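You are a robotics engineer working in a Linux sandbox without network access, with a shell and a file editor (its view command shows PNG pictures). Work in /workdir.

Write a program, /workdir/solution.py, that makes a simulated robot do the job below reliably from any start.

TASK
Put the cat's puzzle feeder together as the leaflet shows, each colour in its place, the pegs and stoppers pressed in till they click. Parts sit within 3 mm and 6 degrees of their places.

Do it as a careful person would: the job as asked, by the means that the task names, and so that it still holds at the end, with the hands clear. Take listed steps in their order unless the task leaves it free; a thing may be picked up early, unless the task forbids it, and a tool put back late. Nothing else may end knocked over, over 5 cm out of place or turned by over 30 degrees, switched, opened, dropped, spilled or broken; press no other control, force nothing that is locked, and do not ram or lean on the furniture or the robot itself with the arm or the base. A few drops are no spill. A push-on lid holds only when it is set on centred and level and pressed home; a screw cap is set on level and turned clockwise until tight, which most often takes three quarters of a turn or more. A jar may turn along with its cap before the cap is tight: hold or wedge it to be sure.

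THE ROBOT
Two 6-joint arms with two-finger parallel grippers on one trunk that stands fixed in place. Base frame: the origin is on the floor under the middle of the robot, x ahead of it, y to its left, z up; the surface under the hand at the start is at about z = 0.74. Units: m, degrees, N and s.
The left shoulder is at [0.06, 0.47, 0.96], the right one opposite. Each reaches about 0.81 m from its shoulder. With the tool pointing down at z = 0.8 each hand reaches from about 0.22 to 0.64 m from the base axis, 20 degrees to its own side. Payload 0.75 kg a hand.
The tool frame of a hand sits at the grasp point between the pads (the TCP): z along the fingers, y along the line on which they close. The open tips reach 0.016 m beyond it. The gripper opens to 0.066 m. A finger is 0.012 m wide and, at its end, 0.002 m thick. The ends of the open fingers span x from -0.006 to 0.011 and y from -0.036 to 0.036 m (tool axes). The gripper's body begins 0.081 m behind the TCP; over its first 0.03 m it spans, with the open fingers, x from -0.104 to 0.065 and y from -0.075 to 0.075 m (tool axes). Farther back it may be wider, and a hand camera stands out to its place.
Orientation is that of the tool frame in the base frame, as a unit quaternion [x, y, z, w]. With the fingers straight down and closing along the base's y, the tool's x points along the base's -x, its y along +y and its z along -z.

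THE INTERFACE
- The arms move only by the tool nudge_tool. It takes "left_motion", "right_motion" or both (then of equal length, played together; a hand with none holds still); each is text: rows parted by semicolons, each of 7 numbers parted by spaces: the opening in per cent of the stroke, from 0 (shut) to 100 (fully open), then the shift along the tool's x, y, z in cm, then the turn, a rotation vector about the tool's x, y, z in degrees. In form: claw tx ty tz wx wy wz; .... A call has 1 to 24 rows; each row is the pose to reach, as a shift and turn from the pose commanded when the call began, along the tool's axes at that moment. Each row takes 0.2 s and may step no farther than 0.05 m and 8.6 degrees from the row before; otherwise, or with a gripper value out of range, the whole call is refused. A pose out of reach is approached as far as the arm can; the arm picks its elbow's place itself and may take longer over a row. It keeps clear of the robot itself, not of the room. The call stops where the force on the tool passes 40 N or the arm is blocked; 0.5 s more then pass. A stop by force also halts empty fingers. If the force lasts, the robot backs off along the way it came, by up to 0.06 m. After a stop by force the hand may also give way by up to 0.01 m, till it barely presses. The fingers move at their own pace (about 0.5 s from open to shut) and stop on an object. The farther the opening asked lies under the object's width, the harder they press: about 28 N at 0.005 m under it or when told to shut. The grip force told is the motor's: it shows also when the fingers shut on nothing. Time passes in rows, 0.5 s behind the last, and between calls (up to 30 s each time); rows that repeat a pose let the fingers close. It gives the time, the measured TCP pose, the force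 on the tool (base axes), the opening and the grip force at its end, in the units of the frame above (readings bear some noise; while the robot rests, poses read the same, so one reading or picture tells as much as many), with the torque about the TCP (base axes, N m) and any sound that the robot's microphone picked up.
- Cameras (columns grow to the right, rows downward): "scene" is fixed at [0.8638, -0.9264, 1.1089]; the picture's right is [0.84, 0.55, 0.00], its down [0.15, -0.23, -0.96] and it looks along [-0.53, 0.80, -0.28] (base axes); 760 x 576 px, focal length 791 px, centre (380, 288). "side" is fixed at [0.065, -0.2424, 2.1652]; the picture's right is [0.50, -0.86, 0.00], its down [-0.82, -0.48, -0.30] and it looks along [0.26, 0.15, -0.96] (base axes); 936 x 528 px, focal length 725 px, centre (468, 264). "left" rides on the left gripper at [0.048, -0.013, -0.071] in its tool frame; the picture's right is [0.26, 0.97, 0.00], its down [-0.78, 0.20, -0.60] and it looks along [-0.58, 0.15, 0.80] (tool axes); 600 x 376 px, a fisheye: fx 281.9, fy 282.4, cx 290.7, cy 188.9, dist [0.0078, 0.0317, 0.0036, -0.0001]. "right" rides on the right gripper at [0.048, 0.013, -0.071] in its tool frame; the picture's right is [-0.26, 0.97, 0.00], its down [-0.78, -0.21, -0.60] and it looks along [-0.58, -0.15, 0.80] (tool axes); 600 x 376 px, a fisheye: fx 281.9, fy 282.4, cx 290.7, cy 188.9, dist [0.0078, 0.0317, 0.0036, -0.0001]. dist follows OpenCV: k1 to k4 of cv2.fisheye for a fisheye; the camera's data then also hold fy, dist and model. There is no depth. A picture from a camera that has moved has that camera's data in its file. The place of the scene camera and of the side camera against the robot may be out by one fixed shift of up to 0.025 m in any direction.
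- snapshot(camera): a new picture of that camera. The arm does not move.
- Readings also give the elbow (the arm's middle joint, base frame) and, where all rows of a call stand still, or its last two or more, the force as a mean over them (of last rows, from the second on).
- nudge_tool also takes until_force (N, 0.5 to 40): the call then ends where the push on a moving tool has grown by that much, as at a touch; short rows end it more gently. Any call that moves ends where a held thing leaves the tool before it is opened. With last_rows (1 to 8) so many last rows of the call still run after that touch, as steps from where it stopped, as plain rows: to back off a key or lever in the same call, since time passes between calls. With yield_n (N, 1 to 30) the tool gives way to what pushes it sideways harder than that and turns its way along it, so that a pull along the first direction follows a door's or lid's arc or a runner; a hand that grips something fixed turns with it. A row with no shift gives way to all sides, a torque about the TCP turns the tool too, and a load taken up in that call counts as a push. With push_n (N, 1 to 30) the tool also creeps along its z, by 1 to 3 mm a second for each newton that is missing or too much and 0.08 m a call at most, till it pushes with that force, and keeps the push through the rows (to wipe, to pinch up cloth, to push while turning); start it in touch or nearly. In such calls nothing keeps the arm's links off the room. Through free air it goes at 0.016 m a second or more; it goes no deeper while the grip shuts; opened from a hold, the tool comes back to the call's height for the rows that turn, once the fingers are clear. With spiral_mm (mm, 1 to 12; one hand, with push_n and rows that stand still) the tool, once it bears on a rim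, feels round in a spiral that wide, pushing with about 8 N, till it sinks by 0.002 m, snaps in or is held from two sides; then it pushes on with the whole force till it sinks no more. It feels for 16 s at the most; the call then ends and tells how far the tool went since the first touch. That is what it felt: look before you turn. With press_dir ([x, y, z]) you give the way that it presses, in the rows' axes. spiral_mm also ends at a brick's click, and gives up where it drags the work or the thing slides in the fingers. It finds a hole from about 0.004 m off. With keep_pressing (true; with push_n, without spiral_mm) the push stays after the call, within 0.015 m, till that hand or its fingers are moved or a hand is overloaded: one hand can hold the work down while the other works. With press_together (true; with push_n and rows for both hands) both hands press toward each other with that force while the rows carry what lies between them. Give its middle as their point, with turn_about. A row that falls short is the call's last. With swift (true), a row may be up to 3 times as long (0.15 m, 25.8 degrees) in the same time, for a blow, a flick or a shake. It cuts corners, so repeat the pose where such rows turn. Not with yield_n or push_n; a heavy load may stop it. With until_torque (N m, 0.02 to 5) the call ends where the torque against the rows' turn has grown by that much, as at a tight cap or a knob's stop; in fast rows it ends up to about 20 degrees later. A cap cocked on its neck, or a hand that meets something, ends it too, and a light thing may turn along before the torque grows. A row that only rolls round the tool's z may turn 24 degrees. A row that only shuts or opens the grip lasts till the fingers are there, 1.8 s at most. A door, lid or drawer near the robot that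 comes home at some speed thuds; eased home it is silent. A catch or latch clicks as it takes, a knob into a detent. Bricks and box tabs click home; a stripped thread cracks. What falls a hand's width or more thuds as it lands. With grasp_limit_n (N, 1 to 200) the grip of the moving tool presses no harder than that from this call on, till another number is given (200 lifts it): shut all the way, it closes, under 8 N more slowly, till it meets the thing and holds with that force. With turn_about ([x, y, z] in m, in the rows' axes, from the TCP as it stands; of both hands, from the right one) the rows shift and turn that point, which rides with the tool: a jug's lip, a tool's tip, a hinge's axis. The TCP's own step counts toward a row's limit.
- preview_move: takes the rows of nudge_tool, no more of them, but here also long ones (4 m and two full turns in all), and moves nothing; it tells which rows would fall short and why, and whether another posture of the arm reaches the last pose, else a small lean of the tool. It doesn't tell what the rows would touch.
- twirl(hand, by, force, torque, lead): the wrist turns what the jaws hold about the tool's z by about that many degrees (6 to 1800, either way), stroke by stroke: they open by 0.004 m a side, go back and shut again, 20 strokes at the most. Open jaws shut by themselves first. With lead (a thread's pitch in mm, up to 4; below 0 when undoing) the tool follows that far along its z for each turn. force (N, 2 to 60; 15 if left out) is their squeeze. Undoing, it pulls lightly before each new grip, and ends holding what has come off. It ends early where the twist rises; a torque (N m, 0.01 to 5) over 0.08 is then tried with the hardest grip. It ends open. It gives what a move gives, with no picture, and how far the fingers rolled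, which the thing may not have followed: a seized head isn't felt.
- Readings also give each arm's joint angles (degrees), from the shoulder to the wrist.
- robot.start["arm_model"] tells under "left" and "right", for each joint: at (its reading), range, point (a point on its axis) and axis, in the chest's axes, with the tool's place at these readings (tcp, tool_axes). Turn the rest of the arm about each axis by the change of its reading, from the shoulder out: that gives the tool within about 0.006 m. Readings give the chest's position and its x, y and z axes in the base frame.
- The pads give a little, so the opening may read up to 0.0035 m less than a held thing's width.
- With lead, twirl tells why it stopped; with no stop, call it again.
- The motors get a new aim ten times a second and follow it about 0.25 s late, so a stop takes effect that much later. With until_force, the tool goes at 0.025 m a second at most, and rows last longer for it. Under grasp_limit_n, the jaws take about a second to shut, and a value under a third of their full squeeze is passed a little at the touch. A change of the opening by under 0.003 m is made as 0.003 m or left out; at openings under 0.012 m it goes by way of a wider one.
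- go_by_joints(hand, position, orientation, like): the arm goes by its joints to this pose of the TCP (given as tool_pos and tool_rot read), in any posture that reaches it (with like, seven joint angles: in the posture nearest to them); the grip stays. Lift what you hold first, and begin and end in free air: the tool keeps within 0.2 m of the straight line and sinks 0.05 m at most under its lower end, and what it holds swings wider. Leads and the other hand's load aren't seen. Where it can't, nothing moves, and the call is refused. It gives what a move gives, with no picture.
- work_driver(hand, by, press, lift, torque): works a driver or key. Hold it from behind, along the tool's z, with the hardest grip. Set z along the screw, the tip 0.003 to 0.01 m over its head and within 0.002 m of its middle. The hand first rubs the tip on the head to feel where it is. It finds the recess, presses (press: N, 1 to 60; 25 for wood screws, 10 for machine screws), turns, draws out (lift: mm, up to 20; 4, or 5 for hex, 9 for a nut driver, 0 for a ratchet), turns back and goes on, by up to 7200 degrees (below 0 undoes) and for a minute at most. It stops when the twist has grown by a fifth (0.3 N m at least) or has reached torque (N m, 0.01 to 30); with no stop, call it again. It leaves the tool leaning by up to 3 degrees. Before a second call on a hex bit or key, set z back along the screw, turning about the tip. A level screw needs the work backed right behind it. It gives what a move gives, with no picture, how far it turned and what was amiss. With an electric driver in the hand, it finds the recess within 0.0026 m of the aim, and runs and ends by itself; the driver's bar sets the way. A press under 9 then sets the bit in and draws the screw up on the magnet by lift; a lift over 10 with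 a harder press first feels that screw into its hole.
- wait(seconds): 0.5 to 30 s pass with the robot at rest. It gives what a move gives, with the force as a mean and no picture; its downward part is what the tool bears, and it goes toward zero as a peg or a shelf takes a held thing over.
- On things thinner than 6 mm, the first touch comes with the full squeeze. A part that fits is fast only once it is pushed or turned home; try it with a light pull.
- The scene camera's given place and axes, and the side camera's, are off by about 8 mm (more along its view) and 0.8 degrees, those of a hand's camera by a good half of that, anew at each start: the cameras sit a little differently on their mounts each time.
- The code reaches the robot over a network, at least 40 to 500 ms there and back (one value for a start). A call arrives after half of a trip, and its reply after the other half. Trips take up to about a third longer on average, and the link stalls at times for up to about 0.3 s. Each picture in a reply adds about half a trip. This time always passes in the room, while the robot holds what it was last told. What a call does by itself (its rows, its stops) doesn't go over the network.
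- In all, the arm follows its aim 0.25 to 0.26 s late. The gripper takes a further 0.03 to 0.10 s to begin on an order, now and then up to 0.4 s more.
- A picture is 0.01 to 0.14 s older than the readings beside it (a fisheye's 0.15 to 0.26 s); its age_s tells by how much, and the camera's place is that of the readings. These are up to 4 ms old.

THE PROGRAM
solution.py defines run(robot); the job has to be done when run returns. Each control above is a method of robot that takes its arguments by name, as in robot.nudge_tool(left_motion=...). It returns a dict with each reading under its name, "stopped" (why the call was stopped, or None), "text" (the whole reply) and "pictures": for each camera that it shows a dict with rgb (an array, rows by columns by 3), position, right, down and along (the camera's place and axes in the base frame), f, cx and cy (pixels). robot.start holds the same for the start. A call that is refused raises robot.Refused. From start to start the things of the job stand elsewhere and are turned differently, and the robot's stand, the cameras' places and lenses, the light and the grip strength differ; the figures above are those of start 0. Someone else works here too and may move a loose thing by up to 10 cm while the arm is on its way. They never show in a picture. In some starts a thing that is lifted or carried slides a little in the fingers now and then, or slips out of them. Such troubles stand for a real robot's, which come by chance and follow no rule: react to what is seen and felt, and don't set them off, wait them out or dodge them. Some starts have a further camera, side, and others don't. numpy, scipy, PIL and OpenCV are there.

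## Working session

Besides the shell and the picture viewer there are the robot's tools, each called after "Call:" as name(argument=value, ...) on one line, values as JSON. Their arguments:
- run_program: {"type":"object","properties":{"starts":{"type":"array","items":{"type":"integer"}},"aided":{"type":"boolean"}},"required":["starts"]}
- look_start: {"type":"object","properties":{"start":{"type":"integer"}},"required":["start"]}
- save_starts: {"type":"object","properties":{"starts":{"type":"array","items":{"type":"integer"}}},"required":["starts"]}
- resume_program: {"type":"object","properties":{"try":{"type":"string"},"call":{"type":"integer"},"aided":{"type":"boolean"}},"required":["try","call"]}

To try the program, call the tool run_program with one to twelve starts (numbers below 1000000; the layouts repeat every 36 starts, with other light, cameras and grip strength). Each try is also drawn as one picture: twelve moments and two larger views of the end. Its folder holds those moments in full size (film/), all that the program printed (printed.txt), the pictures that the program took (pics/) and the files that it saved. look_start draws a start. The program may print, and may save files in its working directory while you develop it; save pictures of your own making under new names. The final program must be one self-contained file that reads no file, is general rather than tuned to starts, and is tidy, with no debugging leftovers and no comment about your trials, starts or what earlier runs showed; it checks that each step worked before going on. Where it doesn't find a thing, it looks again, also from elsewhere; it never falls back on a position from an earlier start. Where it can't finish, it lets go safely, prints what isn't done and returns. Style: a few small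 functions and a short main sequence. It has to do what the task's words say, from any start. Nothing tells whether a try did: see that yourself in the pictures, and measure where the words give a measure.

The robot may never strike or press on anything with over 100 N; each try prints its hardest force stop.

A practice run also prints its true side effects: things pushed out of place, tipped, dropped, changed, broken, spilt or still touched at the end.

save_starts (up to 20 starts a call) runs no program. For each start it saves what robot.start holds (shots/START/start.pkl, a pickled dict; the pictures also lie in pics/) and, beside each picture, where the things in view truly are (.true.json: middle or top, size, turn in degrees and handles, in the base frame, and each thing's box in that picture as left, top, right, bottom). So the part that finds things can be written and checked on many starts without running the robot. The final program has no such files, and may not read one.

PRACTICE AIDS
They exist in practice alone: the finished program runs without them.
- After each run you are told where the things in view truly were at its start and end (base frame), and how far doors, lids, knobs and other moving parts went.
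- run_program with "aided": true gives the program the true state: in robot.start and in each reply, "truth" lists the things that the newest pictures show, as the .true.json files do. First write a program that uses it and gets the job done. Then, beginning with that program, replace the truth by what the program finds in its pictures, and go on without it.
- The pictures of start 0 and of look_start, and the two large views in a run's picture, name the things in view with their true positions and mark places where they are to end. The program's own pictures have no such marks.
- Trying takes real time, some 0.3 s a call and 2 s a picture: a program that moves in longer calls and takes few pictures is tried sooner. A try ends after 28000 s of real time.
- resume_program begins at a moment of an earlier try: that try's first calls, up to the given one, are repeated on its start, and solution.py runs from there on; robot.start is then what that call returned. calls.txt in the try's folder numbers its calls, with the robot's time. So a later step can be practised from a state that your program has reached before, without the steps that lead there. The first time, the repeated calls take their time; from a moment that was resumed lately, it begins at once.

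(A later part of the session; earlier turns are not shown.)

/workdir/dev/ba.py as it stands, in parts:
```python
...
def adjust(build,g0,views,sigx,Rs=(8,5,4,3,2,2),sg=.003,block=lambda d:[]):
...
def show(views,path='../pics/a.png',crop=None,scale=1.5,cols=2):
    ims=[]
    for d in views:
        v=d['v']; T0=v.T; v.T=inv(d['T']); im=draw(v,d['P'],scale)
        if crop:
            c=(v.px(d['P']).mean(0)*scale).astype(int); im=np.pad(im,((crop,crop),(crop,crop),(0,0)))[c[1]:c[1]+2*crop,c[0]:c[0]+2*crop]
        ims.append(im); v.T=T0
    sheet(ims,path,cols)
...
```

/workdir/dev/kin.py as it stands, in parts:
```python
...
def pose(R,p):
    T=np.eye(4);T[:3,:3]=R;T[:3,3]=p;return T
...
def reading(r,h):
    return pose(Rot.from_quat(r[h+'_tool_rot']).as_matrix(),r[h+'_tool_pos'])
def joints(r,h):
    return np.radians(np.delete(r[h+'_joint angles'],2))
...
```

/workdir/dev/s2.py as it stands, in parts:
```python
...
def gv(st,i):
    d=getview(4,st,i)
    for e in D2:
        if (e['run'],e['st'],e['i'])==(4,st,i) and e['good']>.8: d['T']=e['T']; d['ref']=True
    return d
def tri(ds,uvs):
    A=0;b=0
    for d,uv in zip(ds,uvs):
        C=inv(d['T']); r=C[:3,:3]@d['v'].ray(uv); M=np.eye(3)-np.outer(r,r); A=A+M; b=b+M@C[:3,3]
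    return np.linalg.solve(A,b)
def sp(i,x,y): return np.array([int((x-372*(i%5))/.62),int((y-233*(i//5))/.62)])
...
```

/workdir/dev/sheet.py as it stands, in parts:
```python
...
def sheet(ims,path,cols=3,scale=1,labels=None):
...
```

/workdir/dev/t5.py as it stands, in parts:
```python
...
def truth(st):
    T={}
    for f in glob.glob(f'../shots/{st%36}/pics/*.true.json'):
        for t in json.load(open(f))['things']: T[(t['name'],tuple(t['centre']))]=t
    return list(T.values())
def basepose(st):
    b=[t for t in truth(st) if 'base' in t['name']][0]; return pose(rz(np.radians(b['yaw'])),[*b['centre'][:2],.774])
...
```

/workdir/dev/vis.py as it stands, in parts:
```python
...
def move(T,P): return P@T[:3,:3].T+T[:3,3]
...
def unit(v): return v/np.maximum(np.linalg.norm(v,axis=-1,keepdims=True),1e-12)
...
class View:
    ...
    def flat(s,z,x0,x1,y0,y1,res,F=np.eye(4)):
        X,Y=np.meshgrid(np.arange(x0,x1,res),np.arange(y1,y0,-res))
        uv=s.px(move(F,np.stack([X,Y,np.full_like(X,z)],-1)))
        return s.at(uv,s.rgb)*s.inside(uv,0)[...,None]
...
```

View /workdir/pics/a.png

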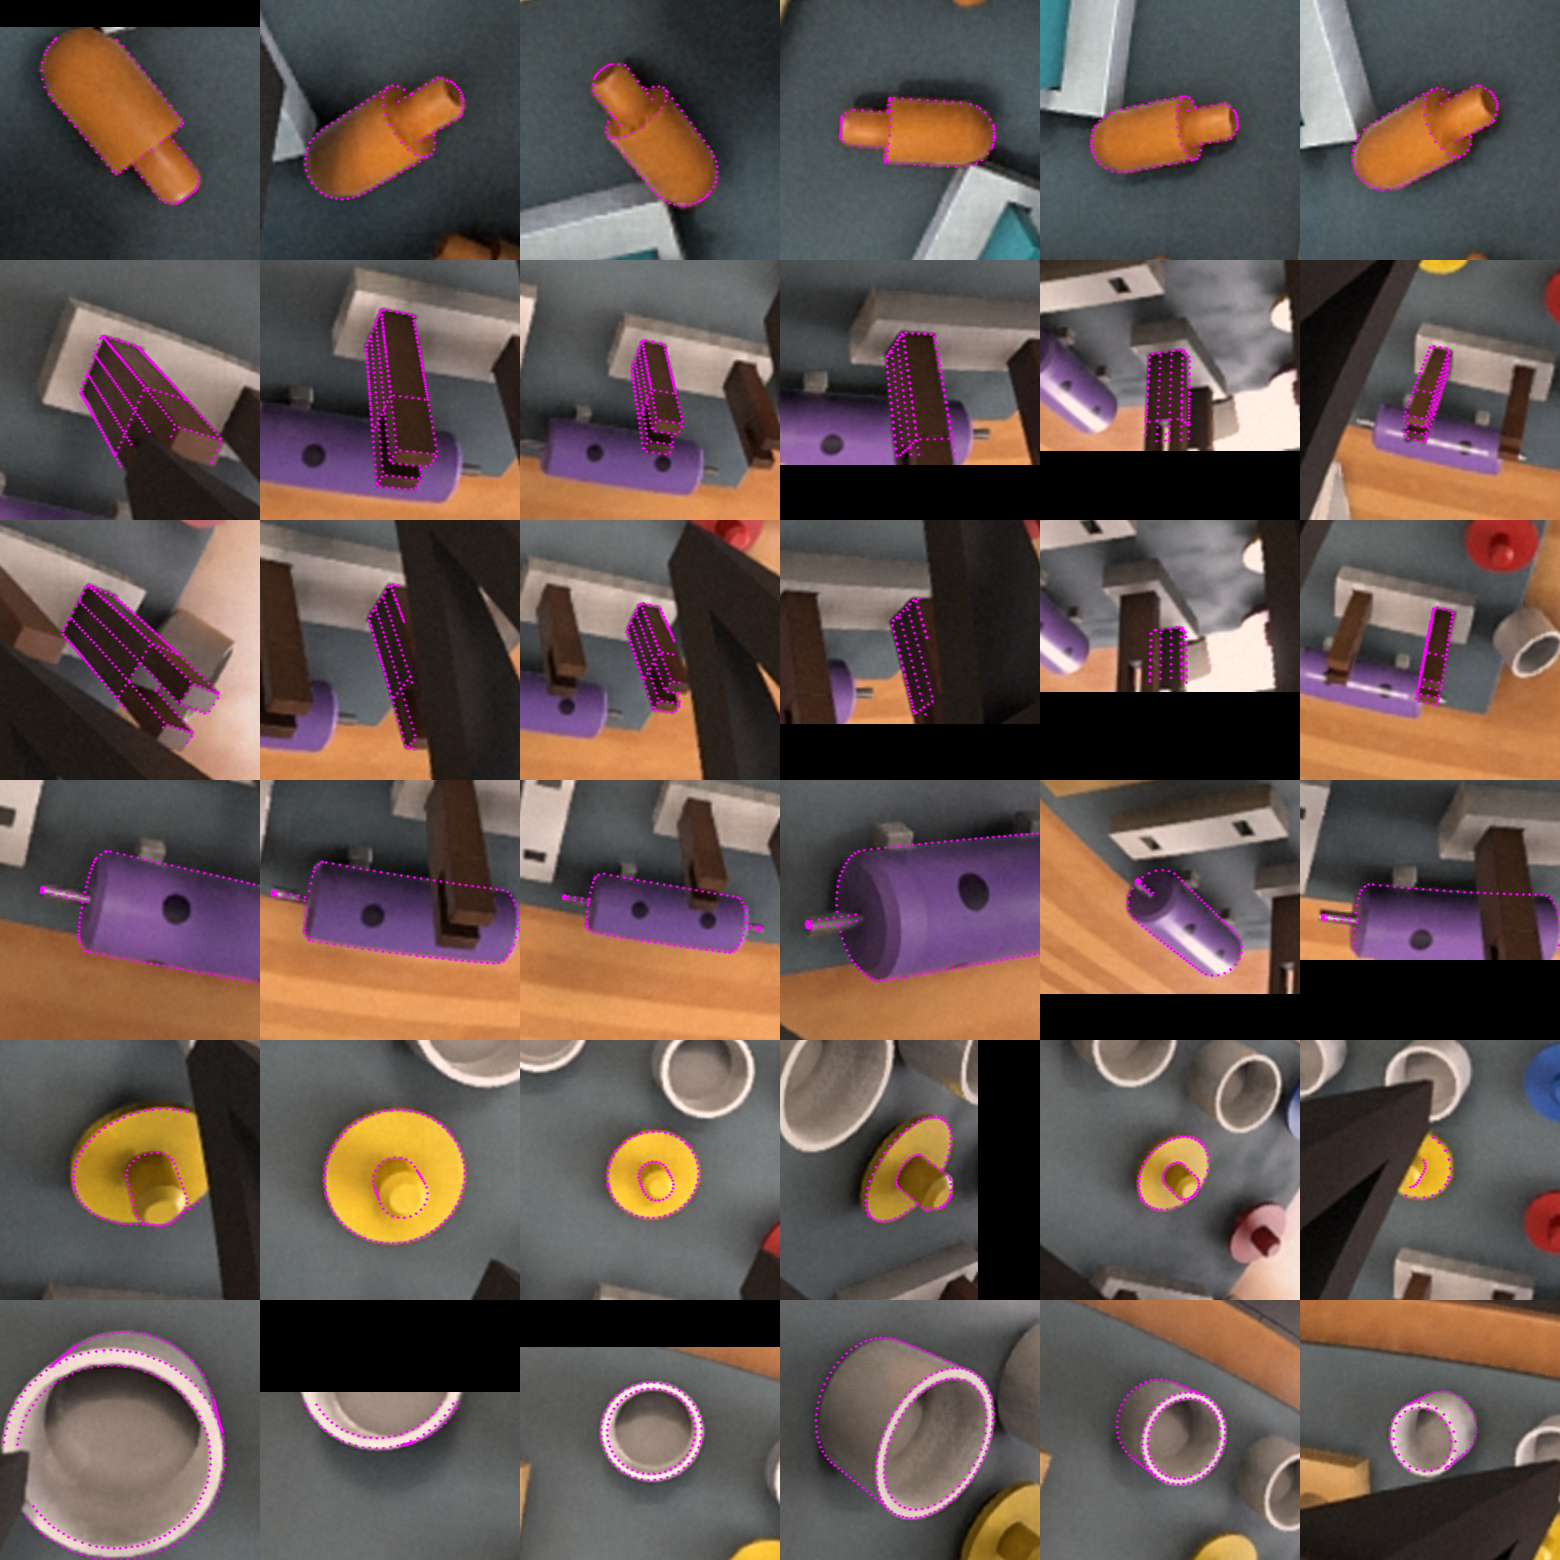

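```bash
cd /workdir/dev
cat > s4.py <<'E'
from s2 import *
B=basepose(3); ims=[]
for i,u in((7,.241),(13,.339),(6,.241),(9,.241)):
    d=gv(3,i); v=d['v']; v.T=inv(d['T']); F=pose(np.array([[0,0,1],[1,0,0],[0,1,0]]),[u,-.085,-.022])
    im=v.flat(0,-.045,.045,0,.05,.0002,F).astype('u1').copy()
    for x in range(0,450,50): im[:,x+25:x+26]=255
    for y in range(0,250,50): im[y]=255
    ims.append(im)
for i,c in((21,(-.135,.06)),(24,(-.064,-.054)),(25,(-.015,.06)),(2,(.132,-.052))):
  d=gv(3,i); v=d['v']; v.T=inv(d['T']); print(v.T[:3,3])
  im=v.flat(0,c[0]-.045,c[0]+.045,c[1]-.045,c[1]+.045,.0002).astype('u1'); im=((im/255.)**.5*255).astype('u1'); ims.append(im)
sheet(ims,'../pics/a.png',4)
# stiffness
def jac(h,q):
    T=fk(h,q); J=[]
    for e in np.eye(6):
        U=fk(h,q+1e-6*e); J.append(np.r_[U[:3,3]-T[:3,3],Rot.from_matrix(U[:3,:3]@T[:3,:3].T).as_rotvec()]/1e-6)
    return np.array(J).T
for st in (3,8,17,24,25,33):
    L=[e for e in pickle.load(open(f'../runs/005_start{st}/log.pkl','rb')) if e['tag']=='small'][1::2]; h='right'
    E=np.array([ik(h,reading(e['r'],h))-ik(h,e['T']) for e in L]); tau=np.array([jac(h,joints(e['r'],h)).T@np.r_[e['r'].get(h+'_mean force',e['r'][h+'_contact_force']),e['r'][h+'_wrist_torque']] for e in L])
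    p=np.array([np.polyfit(E[:,j],tau[:,j],1) for j in range(6)]); print(st,'K',p[:,0],'zero',np.degrees(-p[:,1]/p[:,0]),'res',np.array([np.std(np.polyval(p[j],E[:,j])-tau[:,j]) for j in range(6)]))
print(L[3]['r']['text'])
E
python s4.py
```

```text
[-0.18  0.01  0.13]
[-0.06 -0.11  0.13]
[-0.04 -0.03  0.11]
[ 0.11 -0.1   0.14]
3 K [  56.16   25.47  300.21   -8.2  -109.49    7.29] zero [ 0.02  0.63  0.5  -0.09 -0.03  0.19] res [0.26 0.92 1.2  0.14 1.56 0.04]
8 K [ 82.27  57.69 275.38   4.31   4.     6.14] zero [ 0.03  0.65  0.49  0.68 -0.54  0.16] res [0.15 0.9  1.33 0.14 1.36 0.08]
17 K [ 53.3   50.43 312.74  -2.59 -79.16   8.16] zero [ 0.08  0.44  0.45  0.97  0.43 -0.18] res [0.19 0.96 1.18 0.19 1.42 0.08]
24 K [ 70.59  22.   295.17  -4.32  37.03   5.39] zero [-0.02  0.09  0.57  0.3   1.03 -0.08] res [0.12 0.96 1.56 0.1  1.65 0.06]
25 K [ 81.85  63.49 289.9    4.12  34.42   7.38] zero [-0.15  0.75  0.58  0.08  0.25 -0.18] res [0.2  0.86 1.36 0.16 1.3  0.07]
33 K [ 82.59 104.73 248.57  -5.83   9.98   4.2 ] zero [-0.    0.9   0.46 -0.2   0.93  0.07] res [0.36 0.86 1.03 0.17 0.94 0.06]
time_s: 39.5
left_tool_pos: [0.2988, 0.3494, 0.9947]
left_tool_rot: [0.004, 1.0, 0.006, -0.009]
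left_contact_force: [3.5, -2.0, 0.0]
left_mean force: [3.45, -2.06, 0.05]
left_wrist_torque: [0.0, -0.1, -0.1]
left_grip_width: 0.033
left_grasp_force: 0.0
left_joint angles: [26.9, -14.9, 0.0, 118.6, -0.1, 77.6, 26.3]
left_elbow: [0.0419, 0.4792, 1.2649]
right_tool_pos: [0.4132, -0.1148, 0.8135]
right_tool_rot: [-0.18, 0.955, 0.039, 0.231]
right_contact_force: [7.2, 7.0, -3.8]
right_mean force: [7.58, 7.7, -4.61]
right_wrist_torque: [-0.09, 0.07, -0.05]
right_grip_width: 0.0659
right_grasp_force: 0.0
right_joint angles: [50.4, 29.1, 0.0, 103.1, -30.1, 27.2, 53.5]
right_elbow: [0.186, -0.3171, 1.193]
chest position: [-0.0002, -0.0001, 0.9599]
chest axes: [[1.0, 0.0, 0.0], [0.0, 1.0, 0.0], [0.0, 0.0, 1.0]]
```

View /workdir/pics/a.png

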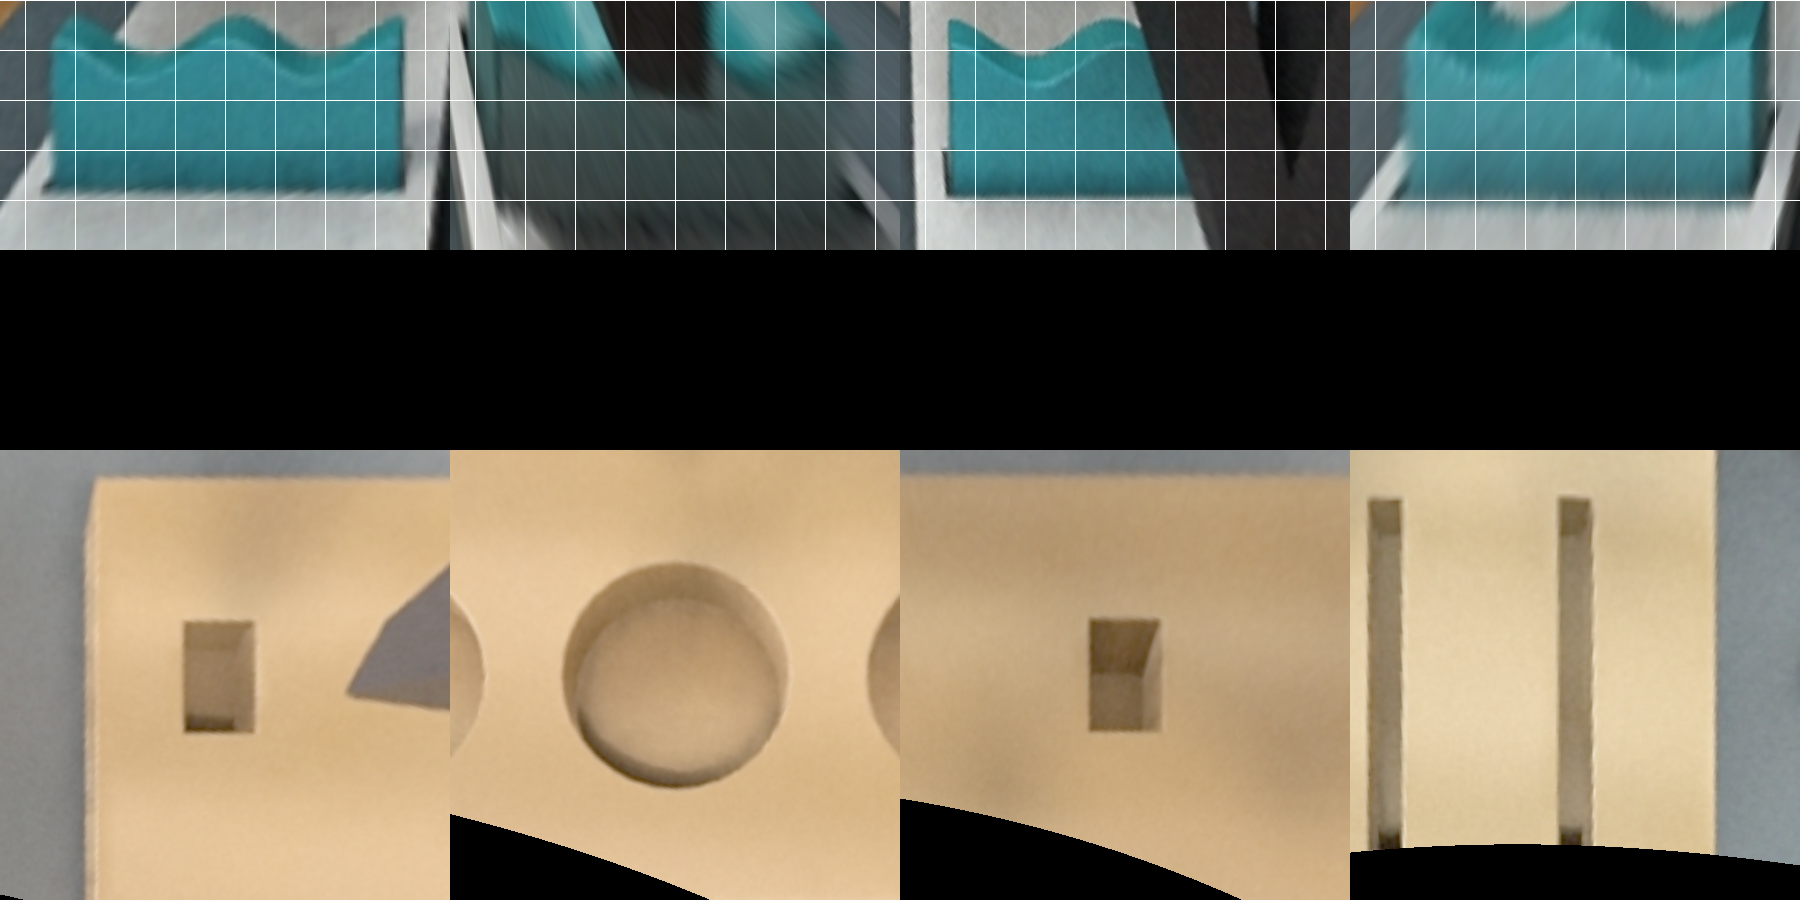

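```bash
cd /workdir/dev; cat > s5.py <<'E'
from s2 import *
def jac(h,q):
    T=fk(h,q); J=[]
    for e in np.eye(6):
        U=fk(h,q+1e-6*e); J.append(np.r_[U[:3,3]-T[:3,3],Rot.from_matrix(U[:3,:3]@T[:3,:3].T).as_rotvec()]/1e-6)
    return np.array(J).T
for st in (3,8,17,24,25,33):
    L=[e for e in pickle.load(open(f'../runs/005_start{st}/log.pkl','rb')) if e['tag']=='small'][1::2]; h='right'
    E=np.array([ik(h,reading(e['r'],h))-ik(h,e['T']) for e in L]); J=np.array([jac(h,joints(e['r'],h)) for e in L])
    F=np.array([e['r'][h+'_mean force'] for e in L]); M=np.array([e['r'][h+'_wrist_torque'] for e in L])
    for name,W in (('inv',np.linalg.inv(J.transpose(0,2,1))[:,:3]),('pinv',np.linalg.pinv(J[:,:3].transpose(0,2,1)))):
        A=np.concatenate([W*E[:,None,:],np.tile(np.eye(3),(len(E),1,1))],2).reshape(-1,9); x=np.linalg.lstsq(A,F.ravel())[0]; print(st,name,x,np.std(A@x-F.ravel()))
    W=np.linalg.inv(J.transpose(0,2,1))[:,3:]
    A=np.concatenate([W*E[:,None,:],np.tile(np.eye(3),(len(E),1,1))],2).reshape(-1,9); x=np.linalg.lstsq(A,M.ravel())[0]; print(st,'M',x,np.std(A@x-M.ravel()))
L=[e for e in pickle.load(open(f'../runs/005_start17/log.pkl','rb')) if e['tag']=='small']
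qp=None
for a,b in zip(L[0::2],L[1::2]):
    qc=ik(h,a['T']); q=ik(h,reading(a['r'],h)); q2=ik(h,reading(b['r'],h))
    if qp is not None: print('dcmd',np.degrees(qc-qp)[[0,1,2,4]],'dq',np.degrees(q2-ql)[[0,1,2,4]],'err',np.degrees(q2-qc)[[0,1,2,4]],'creep',np.degrees(q2-q)[[0,1,2,4]])
    qp=qc; ql=q2
E
python s5.py; cat ../runs/005_start17/calls.txt | sed -n 20,30p | cut -c1-250; ls ../runs/005_start17
```

```text
3 inv [  49.78  139.8   142.09 -181.27 -117.28   25.39   -0.09   -0.35    5.22] 1.633824768925092
3 pinv [ 80.33 125.78 487.21 151.94 431.17   0.     5.18   5.18   3.08] 1.6981062434588476
3 M [-11.35  -0.83   9.37  -0.58  -2.47   4.97  -0.08   0.08   0.01] 0.05334175793239171
8 inv [  64.72  161.98  133.78  -88.33 -116.74   20.82   -0.11   -0.34    6.53] 1.840607133263606
8 pinv [103.82 148.15 349.34 115.26 400.62   0.     4.46   4.24   2.74] 1.8567060698648081
8 M [ -1.8  -10.24   6.88  -3.62  -1.2    3.04  -0.12   0.11   0.02] 0.08177671826338426
17 inv [  55.94  145.04  153.75  -81.69 -104.63   16.12    0.18    0.2     5.87] 1.7342583950113075
17 pinv [ 78.53 131.21 408.33 162.83 361.18  -0.     4.56   4.53   1.97] 1.9612857111303696
17 M [-9.03 -6.03 17.19 -2.99 -5.82  4.33 -0.17  0.16 -0.05] 0.07996551244690837
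24 inv [  76.    147.45  125.84 -113.49 -126.91   10.36   -0.83   -0.82    5.33] 2.138258253886487
24 pinv [103.5  109.93 438.26  33.32 389.63   0.     5.83   6.     2.38] 2.2453981819588833
24 M [15.64 -6.39 11.04 -1.24 -5.28  3.98 -0.15  0.14 -0.01] 0.06990433255093507
25 inv [  51.98  141.7   143.07 -129.27 -121.37   27.2     0.68    0.98    5.5 ] 2.0313171408120634
25 pinv [108.4  132.81 378.61 263.15 398.57  -0.     4.53   4.92   2.89] 1.8379418042798683
25 M [-8.04 -3.35 10.47 -4.41  0.38  4.08 -0.11  0.11 -0.03] 0.06960041566783001
33 inv [ 62.2  158.65 135.25 -30.17 -85.66  12.71  -0.6   -0.71   6.36] 1.55846216472014
33 pinv [103.87 155.07 287.5  180.27 305.34  -0.     1.92   2.24   4.27] 1.472757570006837
33 M [ 6.5  -9.18 12.73 -2.51 -2.39  1.97 -0.14  0.1  -0.05] 0.06047101299983396
dcmd [ 0.5  -0.09 -0.37  0.55] dq [ 0.43  0.07 -0.05  0.32] err [-0.28  0.66  0.44 -0.1 ] creep [ 0.09 -0.01  0.06 -0.06]
dcmd [ 1.39  0.19 -0.51  0.9 ] dq [ 1.52 -0.02  0.05  0.73] err [-0.15  0.45  1.   -0.26] creep [ 0.03  0.03 -0.09  0.13]
dcmd [-0.48  0.43  0.3  -0.95] dq [-0.01  0.56 -0.11 -0.45] err [0.32 0.58 0.59 0.24] creep [ 0.02 -0.    0.03 -0.11]
dcmd [-0.14  0.93 -1.3   0.39] dq [-0.34  0.79 -1.02  0.11] err [ 0.12  0.45  0.88 -0.04] creep [-0.01  0.13 -0.2   0.07]
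dcmd [-1.59 -0.04 -2.4   2.24] dq [-1.44  0.01 -2.27  2.14] err [ 0.27  0.49  1.   -0.14] creep [ 0.01  0.03 -0.17  0.14]
dcmd [ 0.37 -0.71  2.26 -1.52] dq [ 0.01  0.04  1.07 -0.74] err [-0.09  1.25 -0.19  0.64] creep [ 0.01 -0.01  0.07 -0.05]
dcmd [ 0.15 -0.97  0.9  -0.26] dq [ 0.11 -0.29  1.12 -0.67] err [-0.13  1.93  0.03  0.23] creep [ 0.03 -0.04  0.1  -0.06]
dcmd [ 0.14  1.87  0.17 -1.67] dq [ 0.13  0.24  0.29 -1.43] err [-0.14  0.3   0.15  0.47] creep [ 0.03  0.01  0.07 -0.08]
dcmd [-0.37  0.02 -0.21  0.13] dq [-0.03  0.07  0.04 -0.41] err [ 0.21  0.36  0.4  -0.08] creep [-0.03  0.05 -0.04  0.08]
dcmd [ 0.04  0.09 -0.7   0.72] dq [-0.01  0.05 -0.01  0.86] err [0.17 0.32 1.09 0.06] creep [-0.03 -0.05  0.11 -0.24]
dcmd [-0.94 -2.89  5.19 -2.93] dq [-1.01 -1.45  4.34 -2.87] err [0.1  1.76 0.24 0.12] creep [ 0.01 -0.14  0.31 -0.28]
dcmd [ 0.93  2.56 -1.97 -0.45] dq [ 0.83  0.92 -0.77 -0.7 ] err [-0.    0.12  1.45 -0.13] creep [-0.04 -0.    0.07 -0.3 ]
dcmd [ 1.03 -2.44  3.27 -1.62] dq [ 0.8  -0.71  1.75 -0.97] err [-0.24  1.85 -0.07  0.51] creep [ 0.03 -0.06  0.05  0.02]
dcmd [-0.95 -2.95  3.54 -0.65] dq [-0.36 -3.04  3.96 -1.25] err [ 0.35  1.76  0.36 -0.09] creep [-0.08 -0.02  0.12 -0.01]
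dcmd [-0.33  0.11 -1.51  1.76] dq [-0.24 -0.06 -0.73  1.67] err [ 0.44  1.59  1.13 -0.17] creep [-0.01  0.   -0.1   0.1 ]
dcmd [ 0.6  -0.52 -0.11  1.27] dq [-0.01 -0.26 -0.54  1.71] err [-0.17  1.84  0.71  0.27] creep [-0.03 -0.04 -0.05  0.09]
dcmd [-0.4   1.38 -1.96  0.45] dq [-0.01  0.04 -1.84  0.45] err [0.22 0.51 0.83 0.26] creep [-0.    0.06 -0.16  0.1 ]
dcmd [-0.4   0.34 -0.08 -0.33] dq [-0.34  0.25 -0.17 -0.49] err [0.28 0.42 0.74 0.1 ] creep [-0.21  0.02  0.06 -0.22]
dcmd [-0.46  1.41 -1.8   0.32] dq [-0.5   1.3  -1.39  0.3 ] err [0.23 0.31 1.14 0.08] creep [-0.09  0.05 -0.11  0.07]
dcmd [ 0.78 -1.39  3.68 -2.63] dq [ 0.26 -0.09  2.83 -2.58] err [-0.29  1.62  0.29  0.13] creep [-0.04 -0.03 -0.    0.06]
dcmd [ 0.24 -0.15 -1.72  2.02] dq [ 0.3  -0.01 -1.16  2.02] err [-0.23  1.76  0.85  0.14] creep [ 0.05 -0.01 -0.11  0.19]
dcmd [ 0.67  1.21 -1.14  0.09] dq [ 0.57  0.   -1.17  0.13] err [-0.32  0.55  0.82  0.17] creep [-0.    0.02 -0.09  0.04]
dcmd [ 0.19  1.64  0.27 -1.34] dq [ 0.31  1.62  0.03 -1.06] err [-0.2   0.53  0.58  0.45] creep [-0.04  0.13 -0.   -0.04]
dcmd [-0.36 -0.25 -0.23  0.59] dq [ 0.    0.01 -0.12  0.4 ] err [0.16 0.79 0.69 0.26] creep [-0.    0.01 -0.04  0.03]
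dcmd [ 0.93 -1.68  1.41  0.15] dq [ 0.42 -0.58  0.73  0.11] err [-0.36  1.88  0.01  0.23] creep [ 0.09 -0.14  0.28 -0.15]
dcmd [ 0.16 -1.29  0.61  0.61] dq [ 0.13 -1.23  0.47  0.59] err [-0.39  1.94 -0.12  0.2 ] creep [ 0.04 -0.07  0.14  0.  ]
dcmd [-0.64  0.82 -1.58  0.72] dq [-0.02 -0.06 -0.58  0.56] err [0.22 1.06 0.88 0.05] creep [-0.    0.01 -0.09  0.08]
dcmd [-0.84  1.24 -0.51 -0.43] dq [-0.86  0.7  -0.56 -0.28] err [0.21 0.52 0.83 0.2 ] creep [ 0.02  0.03 -0.   -0.11]
dcmd [ 0.33  0.5  -1.6   1.03] dq [ 0.01  0.48 -1.63  1.14] err [-0.11  0.49  0.8   0.32] creep [ 0.01  0.02 -0.06  0.04]
dcmd [ 0.07 -0.21 -0.62  0.86] dq [-0.02  0.02 -0.68  0.9 ] err [-0.19  0.73  0.75  0.36] creep [-0.04 -0.09 -0.05  0.06]
20 22.1 s nudge_tool
21 23.8 s go_by_joints
22 25.6 s go_by_joints
23 26.9 s wait
24 27.2 s snapshot
25 29.5 s go_by_joints
26 30.8 s wait
27 31.0 s snapshot
28 33.2 s go_by_joints
29 34.8 s go_by_joints
30 37.5 s wait
calls.txt
film
film.png
log.pkl
pics
printed.txt
solution.py
```

```bash
cd /workdir/dev; cat > s6.py <<'E'
from ba import *
import json
ims=[]
for st in (0,3,16,24,5,28):
    s=pickle.load(open(f'../shots/{st}/start.pkl','rb')); ims.append(s['pictures']['scene']['rgb'])
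sheet(ims,'../pics/a.png',3,.85)
for st in range(36):
    B=basepose(st); d=lambda p,h:np.linalg.norm(p[...,:2]-SH[h][:2],axis=-1)
    f=lambda P:' '.join('%2d/%2d'%(d(p,'left')*100,d(p,'right')*100) for p in move(B,np.array([(*p,0) for p in P])))
    T=truth(st); g=lambda n:' '.join('%2d/%2d'%(d(np.array(t['centre']),'left')*100,d(np.array(t['centre']),'right')*100) for t in T if n in t['name'])
    print(st,'post',g('post'),'>',f([(-.135,.06),(-.015,.06)]),'peg',f([(.045,.07),(.133,.07)]),'fen',g('fence')[:5],'>',f([(.056,-.052),(.132,-.052)]),'well',f([(-.125,-.054),(-.003,-.054)]))
E
python s6.py
```

```text
0 post 43/87 46/82 > 58/70 67/61 peg 72/58 80/53 fen 83/34 > 67/48 73/43 well 51/63 61/53
1 post 44/92 45/86 > 67/43 58/54 peg 53/59 47/67 fen 78/37 > 61/65 57/72 well 74/51 65/60
2 post 43/82 47/77 > 60/64 70/56 peg 75/53 82/48 fen 86/29 > 70/43 77/38 well 54/57 64/47
3 post 42/95 43/90 > 54/77 62/68 peg 67/65 74/59 fen 75/40 > 60/55 67/50 well 46/70 55/60
4 post 43/91 45/86 > 57/74 66/65 peg 71/62 78/57 fen 80/38 > 65/52 71/47 well 50/66 60/56
5 post 46/88 49/82 > 81/45 69/48 peg 63/49 54/54 fen 83/34 > 64/61 56/64 well 81/56 69/59
6 post 46/94 48/88 > 59/76 67/68 peg 72/64 79/59 fen 80/40 > 65/55 71/49 well 51/69 60/59
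7 post 45/90 47/85 > 59/73 67/64 peg 72/61 79/55 fen 81/36 > 66/51 72/46 well 51/66 61/55
8 post 47/96 49/91 > 59/79 67/70 peg 72/67 78/61 fen 78/42 > 64/57 71/52 well 51/71 60/61
9 post 43/95 44/89 > 55/76 62/67 peg 67/63 74/57 fen 75/38 > 60/54 66/48 well 46/70 55/59
10 post 47/85 50/80 > 63/68 72/60 peg 77/57 84/52 fen 87/34 > 71/47 78/42 well 56/60 66/51
11 post 42/81 46/76 > 60/63 69/55 peg 75/52 82/47 fen 86/28 > 70/42 76/37 well 54/56 64/46
12 post 42/80 46/75 > 60/62 69/54 peg 75/50 82/46 fen 86/27 > 70/41 77/35 well 54/55 64/45
13 post 48/83 51/78 > 64/67 73/58 peg 78/55 85/51 fen 88/32 > 73/45 79/40 well 57/59 67/49
14 post 44/84 47/79 > 61/67 70/58 peg 75/56 82/51 fen 86/32 > 70/45 77/41 well 54/59 64/49
15 post 48/94 50/89 > 70/47 63/58 peg 59/63 54/71 fen 80/41 > 69/69 66/76 well 78/55 72/64
16 post 45/88 47/82 > 60/70 68/62 peg 74/58 81/54 fen 83/34 > 68/49 74/44 well 53/63 62/53
17 post 42/97 43/91 > 54/78 61/69 peg 66/65 73/59 fen 74/40 > 59/56 65/51 well 45/72 54/61
18 post 42/97 43/91 > 54/78 61/69 peg 66/65 73/59 fen 74/40 > 59/56 65/51 well 45/72 54/61
19 post 45/88 47/83 > 60/71 68/62 peg 73/59 80/54 fen 83/35 > 67/49 74/44 well 52/63 62/53
20 post 42/81 46/76 > 80/31 68/38 peg 62/41 54/48 fen 86/28 > 64/51 57/56 well 82/42 70/48
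21 post 42/97 43/91 > 54/78 61/69 peg 66/65 73/59 fen 74/40 > 59/56 65/51 well 45/72 54/61
22 post 45/88 47/82 > 76/40 66/50 peg 61/54 55/62 fen 83/35 > 69/62 65/68 well 82/49 73/57
23 post 43/87 46/82 > 59/70 67/62 peg 73/59 80/54 fen 82/35 > 67/49 73/44 well 52/63 62/53
24 post 45/88 47/82 > 60/70 68/62 peg 73/59 80/54 fen 83/35 > 67/49 74/44 well 52/63 62/53
25 post 45/88 47/82 > 60/70 68/62 peg 73/59 80/54 fen 83/35 > 67/49 74/44 well 52/63 62/53
26 post 45/88 47/82 > 60/70 68/62 peg 73/59 80/54 fen 83/35 > 67/49 74/44 well 52/63 62/53
27 post 44/88 46/83 > 59/71 67/63 peg 73/60 80/55 fen 83/36 > 67/50 74/45 well 52/64 62/54
28 post 45/87 48/82 > 82/58 74/49 peg 72/44 68/38 fen 83/34 > 61/53 57/49 well 73/64 65/56
29 post 44/87 46/82 > 59/70 68/61 peg 73/58 80/53 fen 83/34 > 67/48 74/43 well 52/62 62/53
30 post 49/96 51/91 > 61/79 68/70 peg 73/67 79/62 fen 80/43 > 66/57 72/52 well 53/71 61/62
31 post 43/92 45/87 > 57/74 65/65 peg 70/62 76/56 fen 78/37 > 63/52 70/47 well 49/67 58/57
32 post 41/95 42/89 > 54/77 61/67 peg 66/64 73/58 fen 75/39 > 60/55 66/49 well 46/70 55/59
33 post 48/84 51/79 > 64/67 73/59 peg 78/56 85/51 fen 87/33 > 72/46 79/41 well 57/60 67/50
34 post 44/87 47/81 > 60/70 69/61 peg 74/58 81/53 fen 84/34 > 68/48 75/43 well 53/62 63/52
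35 post 46/97 47/91 > 71/75 61/67 peg 58/63 52/58 fen 77/42 > 49/72 43/69 well 64/83 53/75
```

View /workdir/pics/a.png

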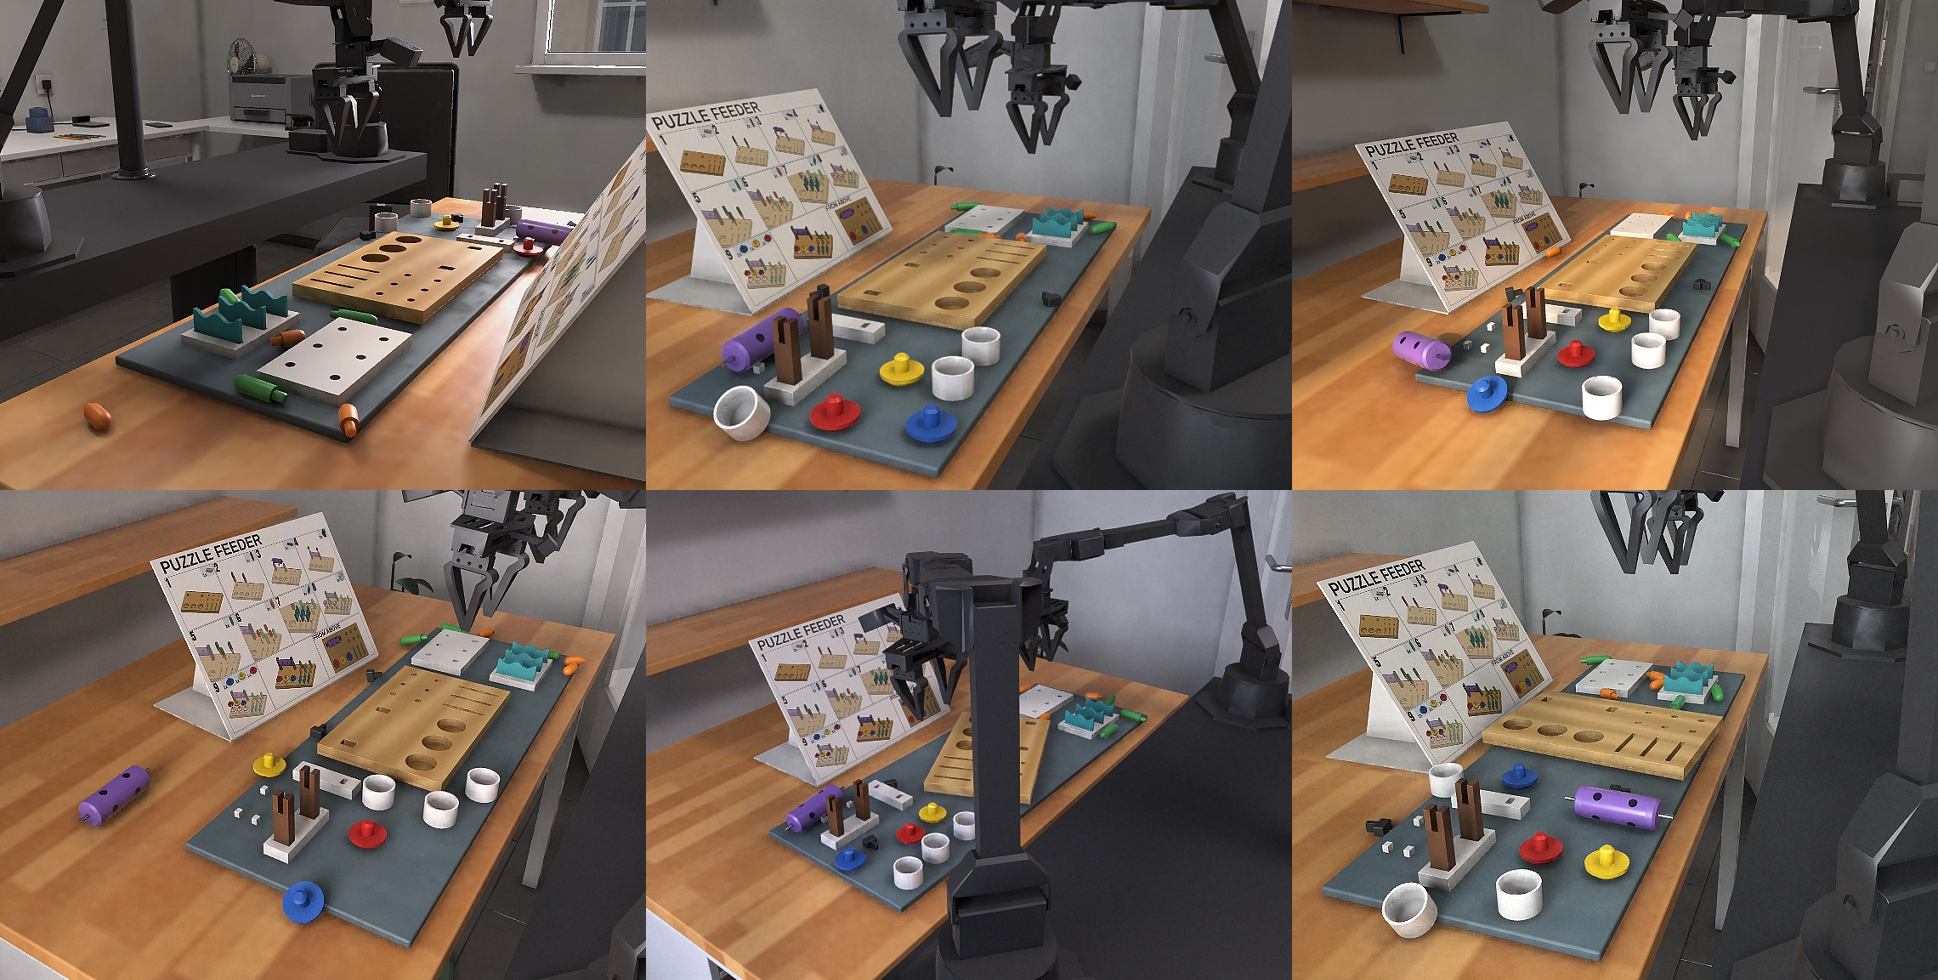

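```bash
cd /workdir/dev; cat > s7.py <<'E'
from s2 import *
def cam(st,n):
    p=pickle.load(open(f'../shots/{st}/start.pkl','rb'))['pictures'][n]; R=np.array([p['right'],p['down'],p['along']]).T
    return np.array(p['position']),lambda u,v:unit(R@[(u-p['cx'])/p['f'],(v-p['cy'])/p['f'],1])
o,r=cam(0,'side')
def onz(o,d,z): return o+d*(z-o[2])/d[2]
a,b=onz(o,r(497,197),.74),onz(o,r(690,254),.74); print(a,b,np.linalg.norm(a-b))
for z in(.85,.9,.92,.95): c,d=onz(o,r(528,60),z),onz(o,r(756,128),z); print(z,c,d,np.linalg.norm(c-d))
for z in(.8,.83): print('bench',onz(o,r(112,208),z),onz(o,r(330,340),z),onz(o,r(470,425),z))
for st in (3,16,24):
    o,r=cam(st,'scene'); print(st,o)
ims=[]
for st in (0,3,16,24):
  for i in (1,11,29):
    if st in(0,16) and i>22: continue
    d=gv(st,i); v=d['v']; v.T=basepose(st)@inv(d['T']); ims.append(v.flat(.74,.1,1.1,-.7,.6,.0025).astype('u1'))
sheet(ims,'../pics/a.png',5)
E
python s7.py
```

```text
[0.61 0.   0.74] [ 0.7  -0.4   0.74] 0.4170713967527807
0.85 [0.86 0.08 0.85] [ 0.96 -0.39  0.85] 0.4821383014237107
0.9 [0.83 0.07 0.9 ] [ 0.92 -0.39  0.9 ] 0.46380883436836906
0.92 [0.82 0.06 0.92] [ 0.91 -0.38  0.92] 0.4564770475462322
0.95 [0.8  0.06 0.95] [ 0.89 -0.38  0.95] 0.44547936731302723
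bench [0.17 0.65 0.8 ] [0.17 0.12 0.8 ] [ 0.16 -0.19  0.8 ]
bench [0.17 0.63 0.83] [0.16 0.11 0.83] [ 0.16 -0.19  0.83]
3 [0.06 0.9  1.14]
16 [0.16 0.85 1.13]
24 [0.11 0.84 1.32]
```

View /workdir/pics/a.png

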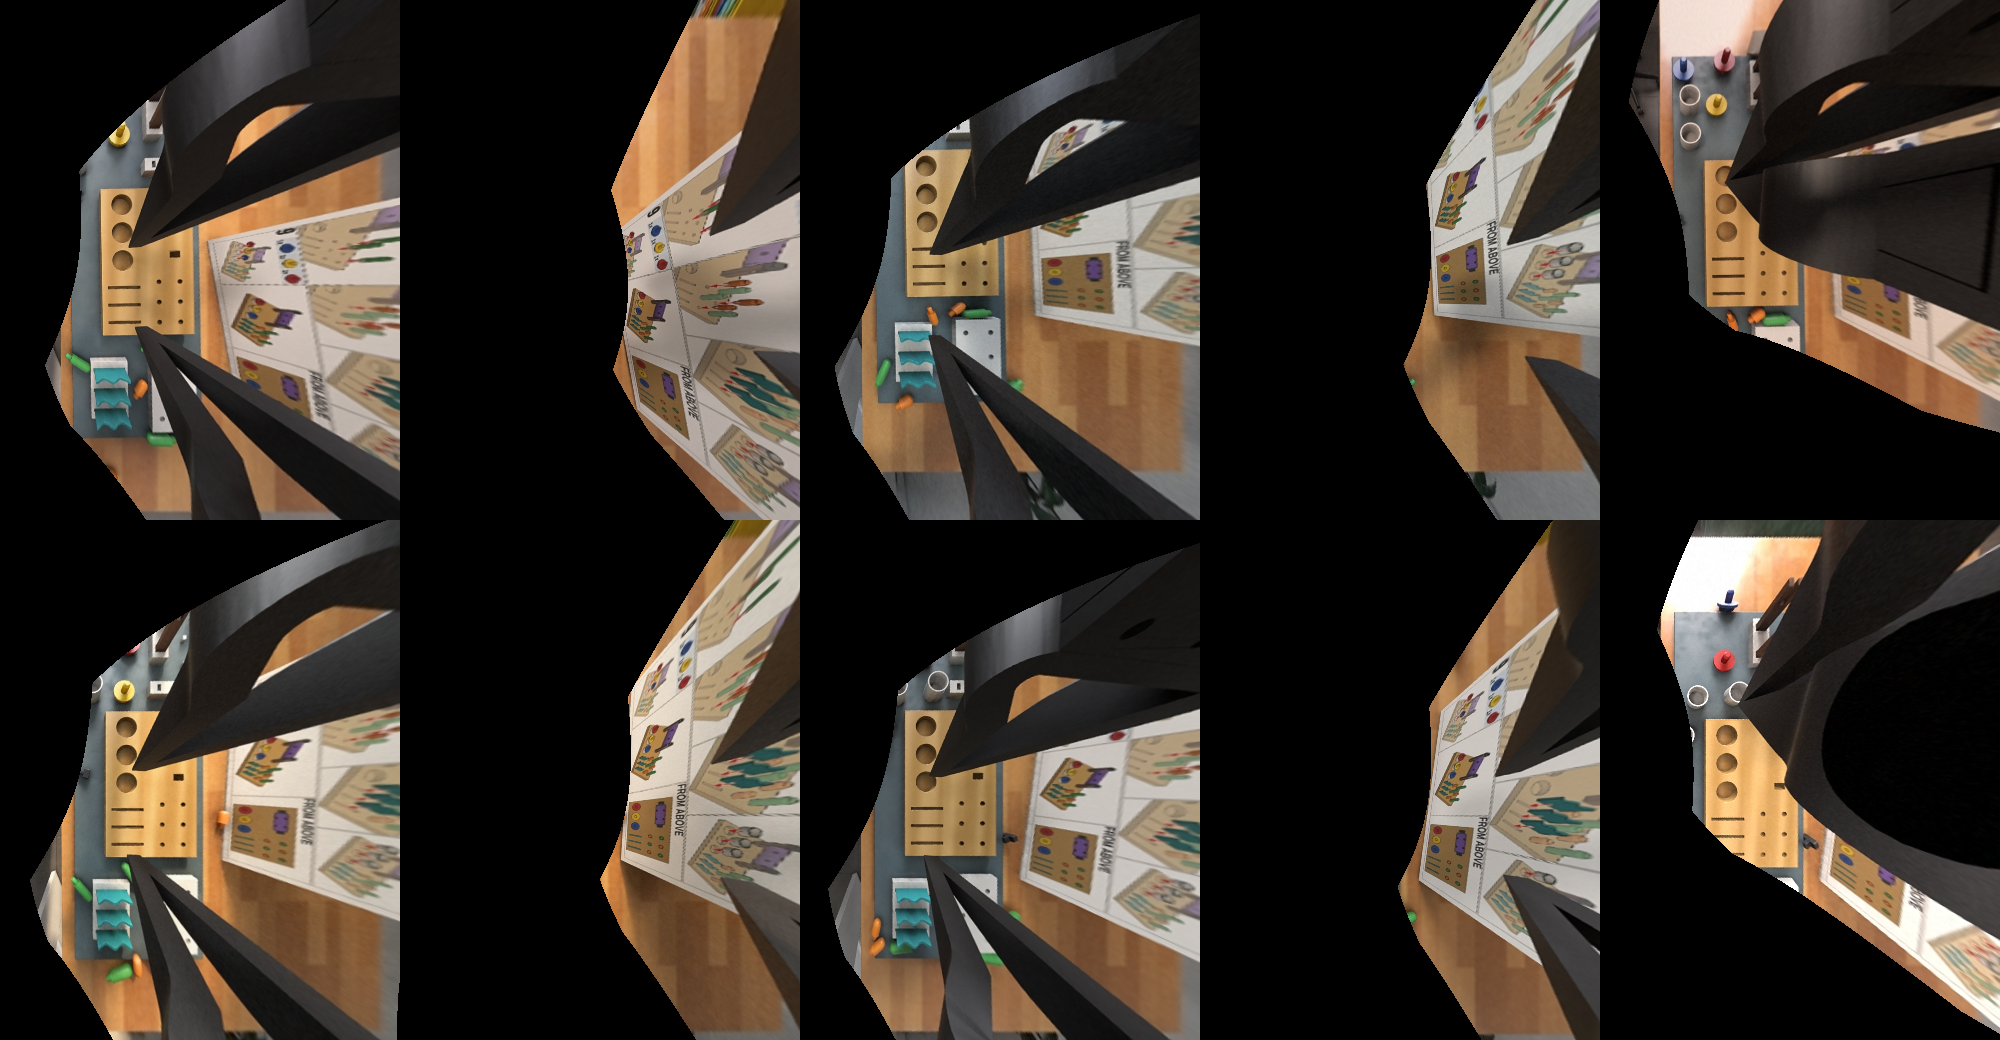

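```bash
cd /workdir/dev; cat > s8.py <<'E'
from s2 import *
ds=[gv(3,i) for i in (4,11,25,26,2,3,21,24,1,18,29,10)]
B=basepose(3)
def hit(d,uv,z):
    C=inv(d['T']); r=C[:3,:3]@d['v'].ray(uv); return C[:3,3]+r*(z-C[2,3])/r[2]
a=hit(ds[0],sp(4,1502,104),-.034); b=hit(ds[0],sp(4,1724,103),-.034); print(a,b,np.linalg.norm(a-b))
print(tri([ds[1],ds[0]],[sp(11,509,479),sp(4,1502,104)]))
x=unit(a-b); x[2]=0; X=pose(np.c_[x,np.cross([0,0,1],x),[0,0,1]],(a+b)/2)
print(move(inv(X),tri([ds[1],ds[2]],[sp(11,546,675),sp(25,160,1397)])))
def leaf(w,d,h): return [],[np.array([[-w,0,0],[w,0,0],[w,d,h],[-w,d,h]])]
for d in ds: d['T']=d['T']@X; d['key']=0
g=adjust(leaf,dict(w=.21,d=.17,h=.245),ds,(.01,.01,.003,1e-4,1e-4,.03),(25,20,15,10,8,5,4,3,2),sg=.01); show(ds,'../pics/a.png',None,1,3)
print(B@inv(gv(3,4)['T'])@ds[0]['T'])
E
python s8.py
```

```text
[ 0.22  0.23 -0.03] [-0.21  0.22 -0.03] 0.4318087479940485
[ 0.21  0.21 -0.03]
[0.22 0.2  0.27]
{'w': 209.98, 'd': 136.64, 'h': 233.99}
sd [0.18 0.71 0.33]
good [0.82, 0.98, 0.96, 1.0, 1.0, 1.0, 0.92, 1.0, 1.0, 0.81, 1.0, 1.0]
[[ 0.05  1.   -0.    0.67]
 [-1.    0.05  0.    0.02]
 [ 0.   -0.    1.    0.75]
 [ 0.    0.    0.    1.  ]]
```

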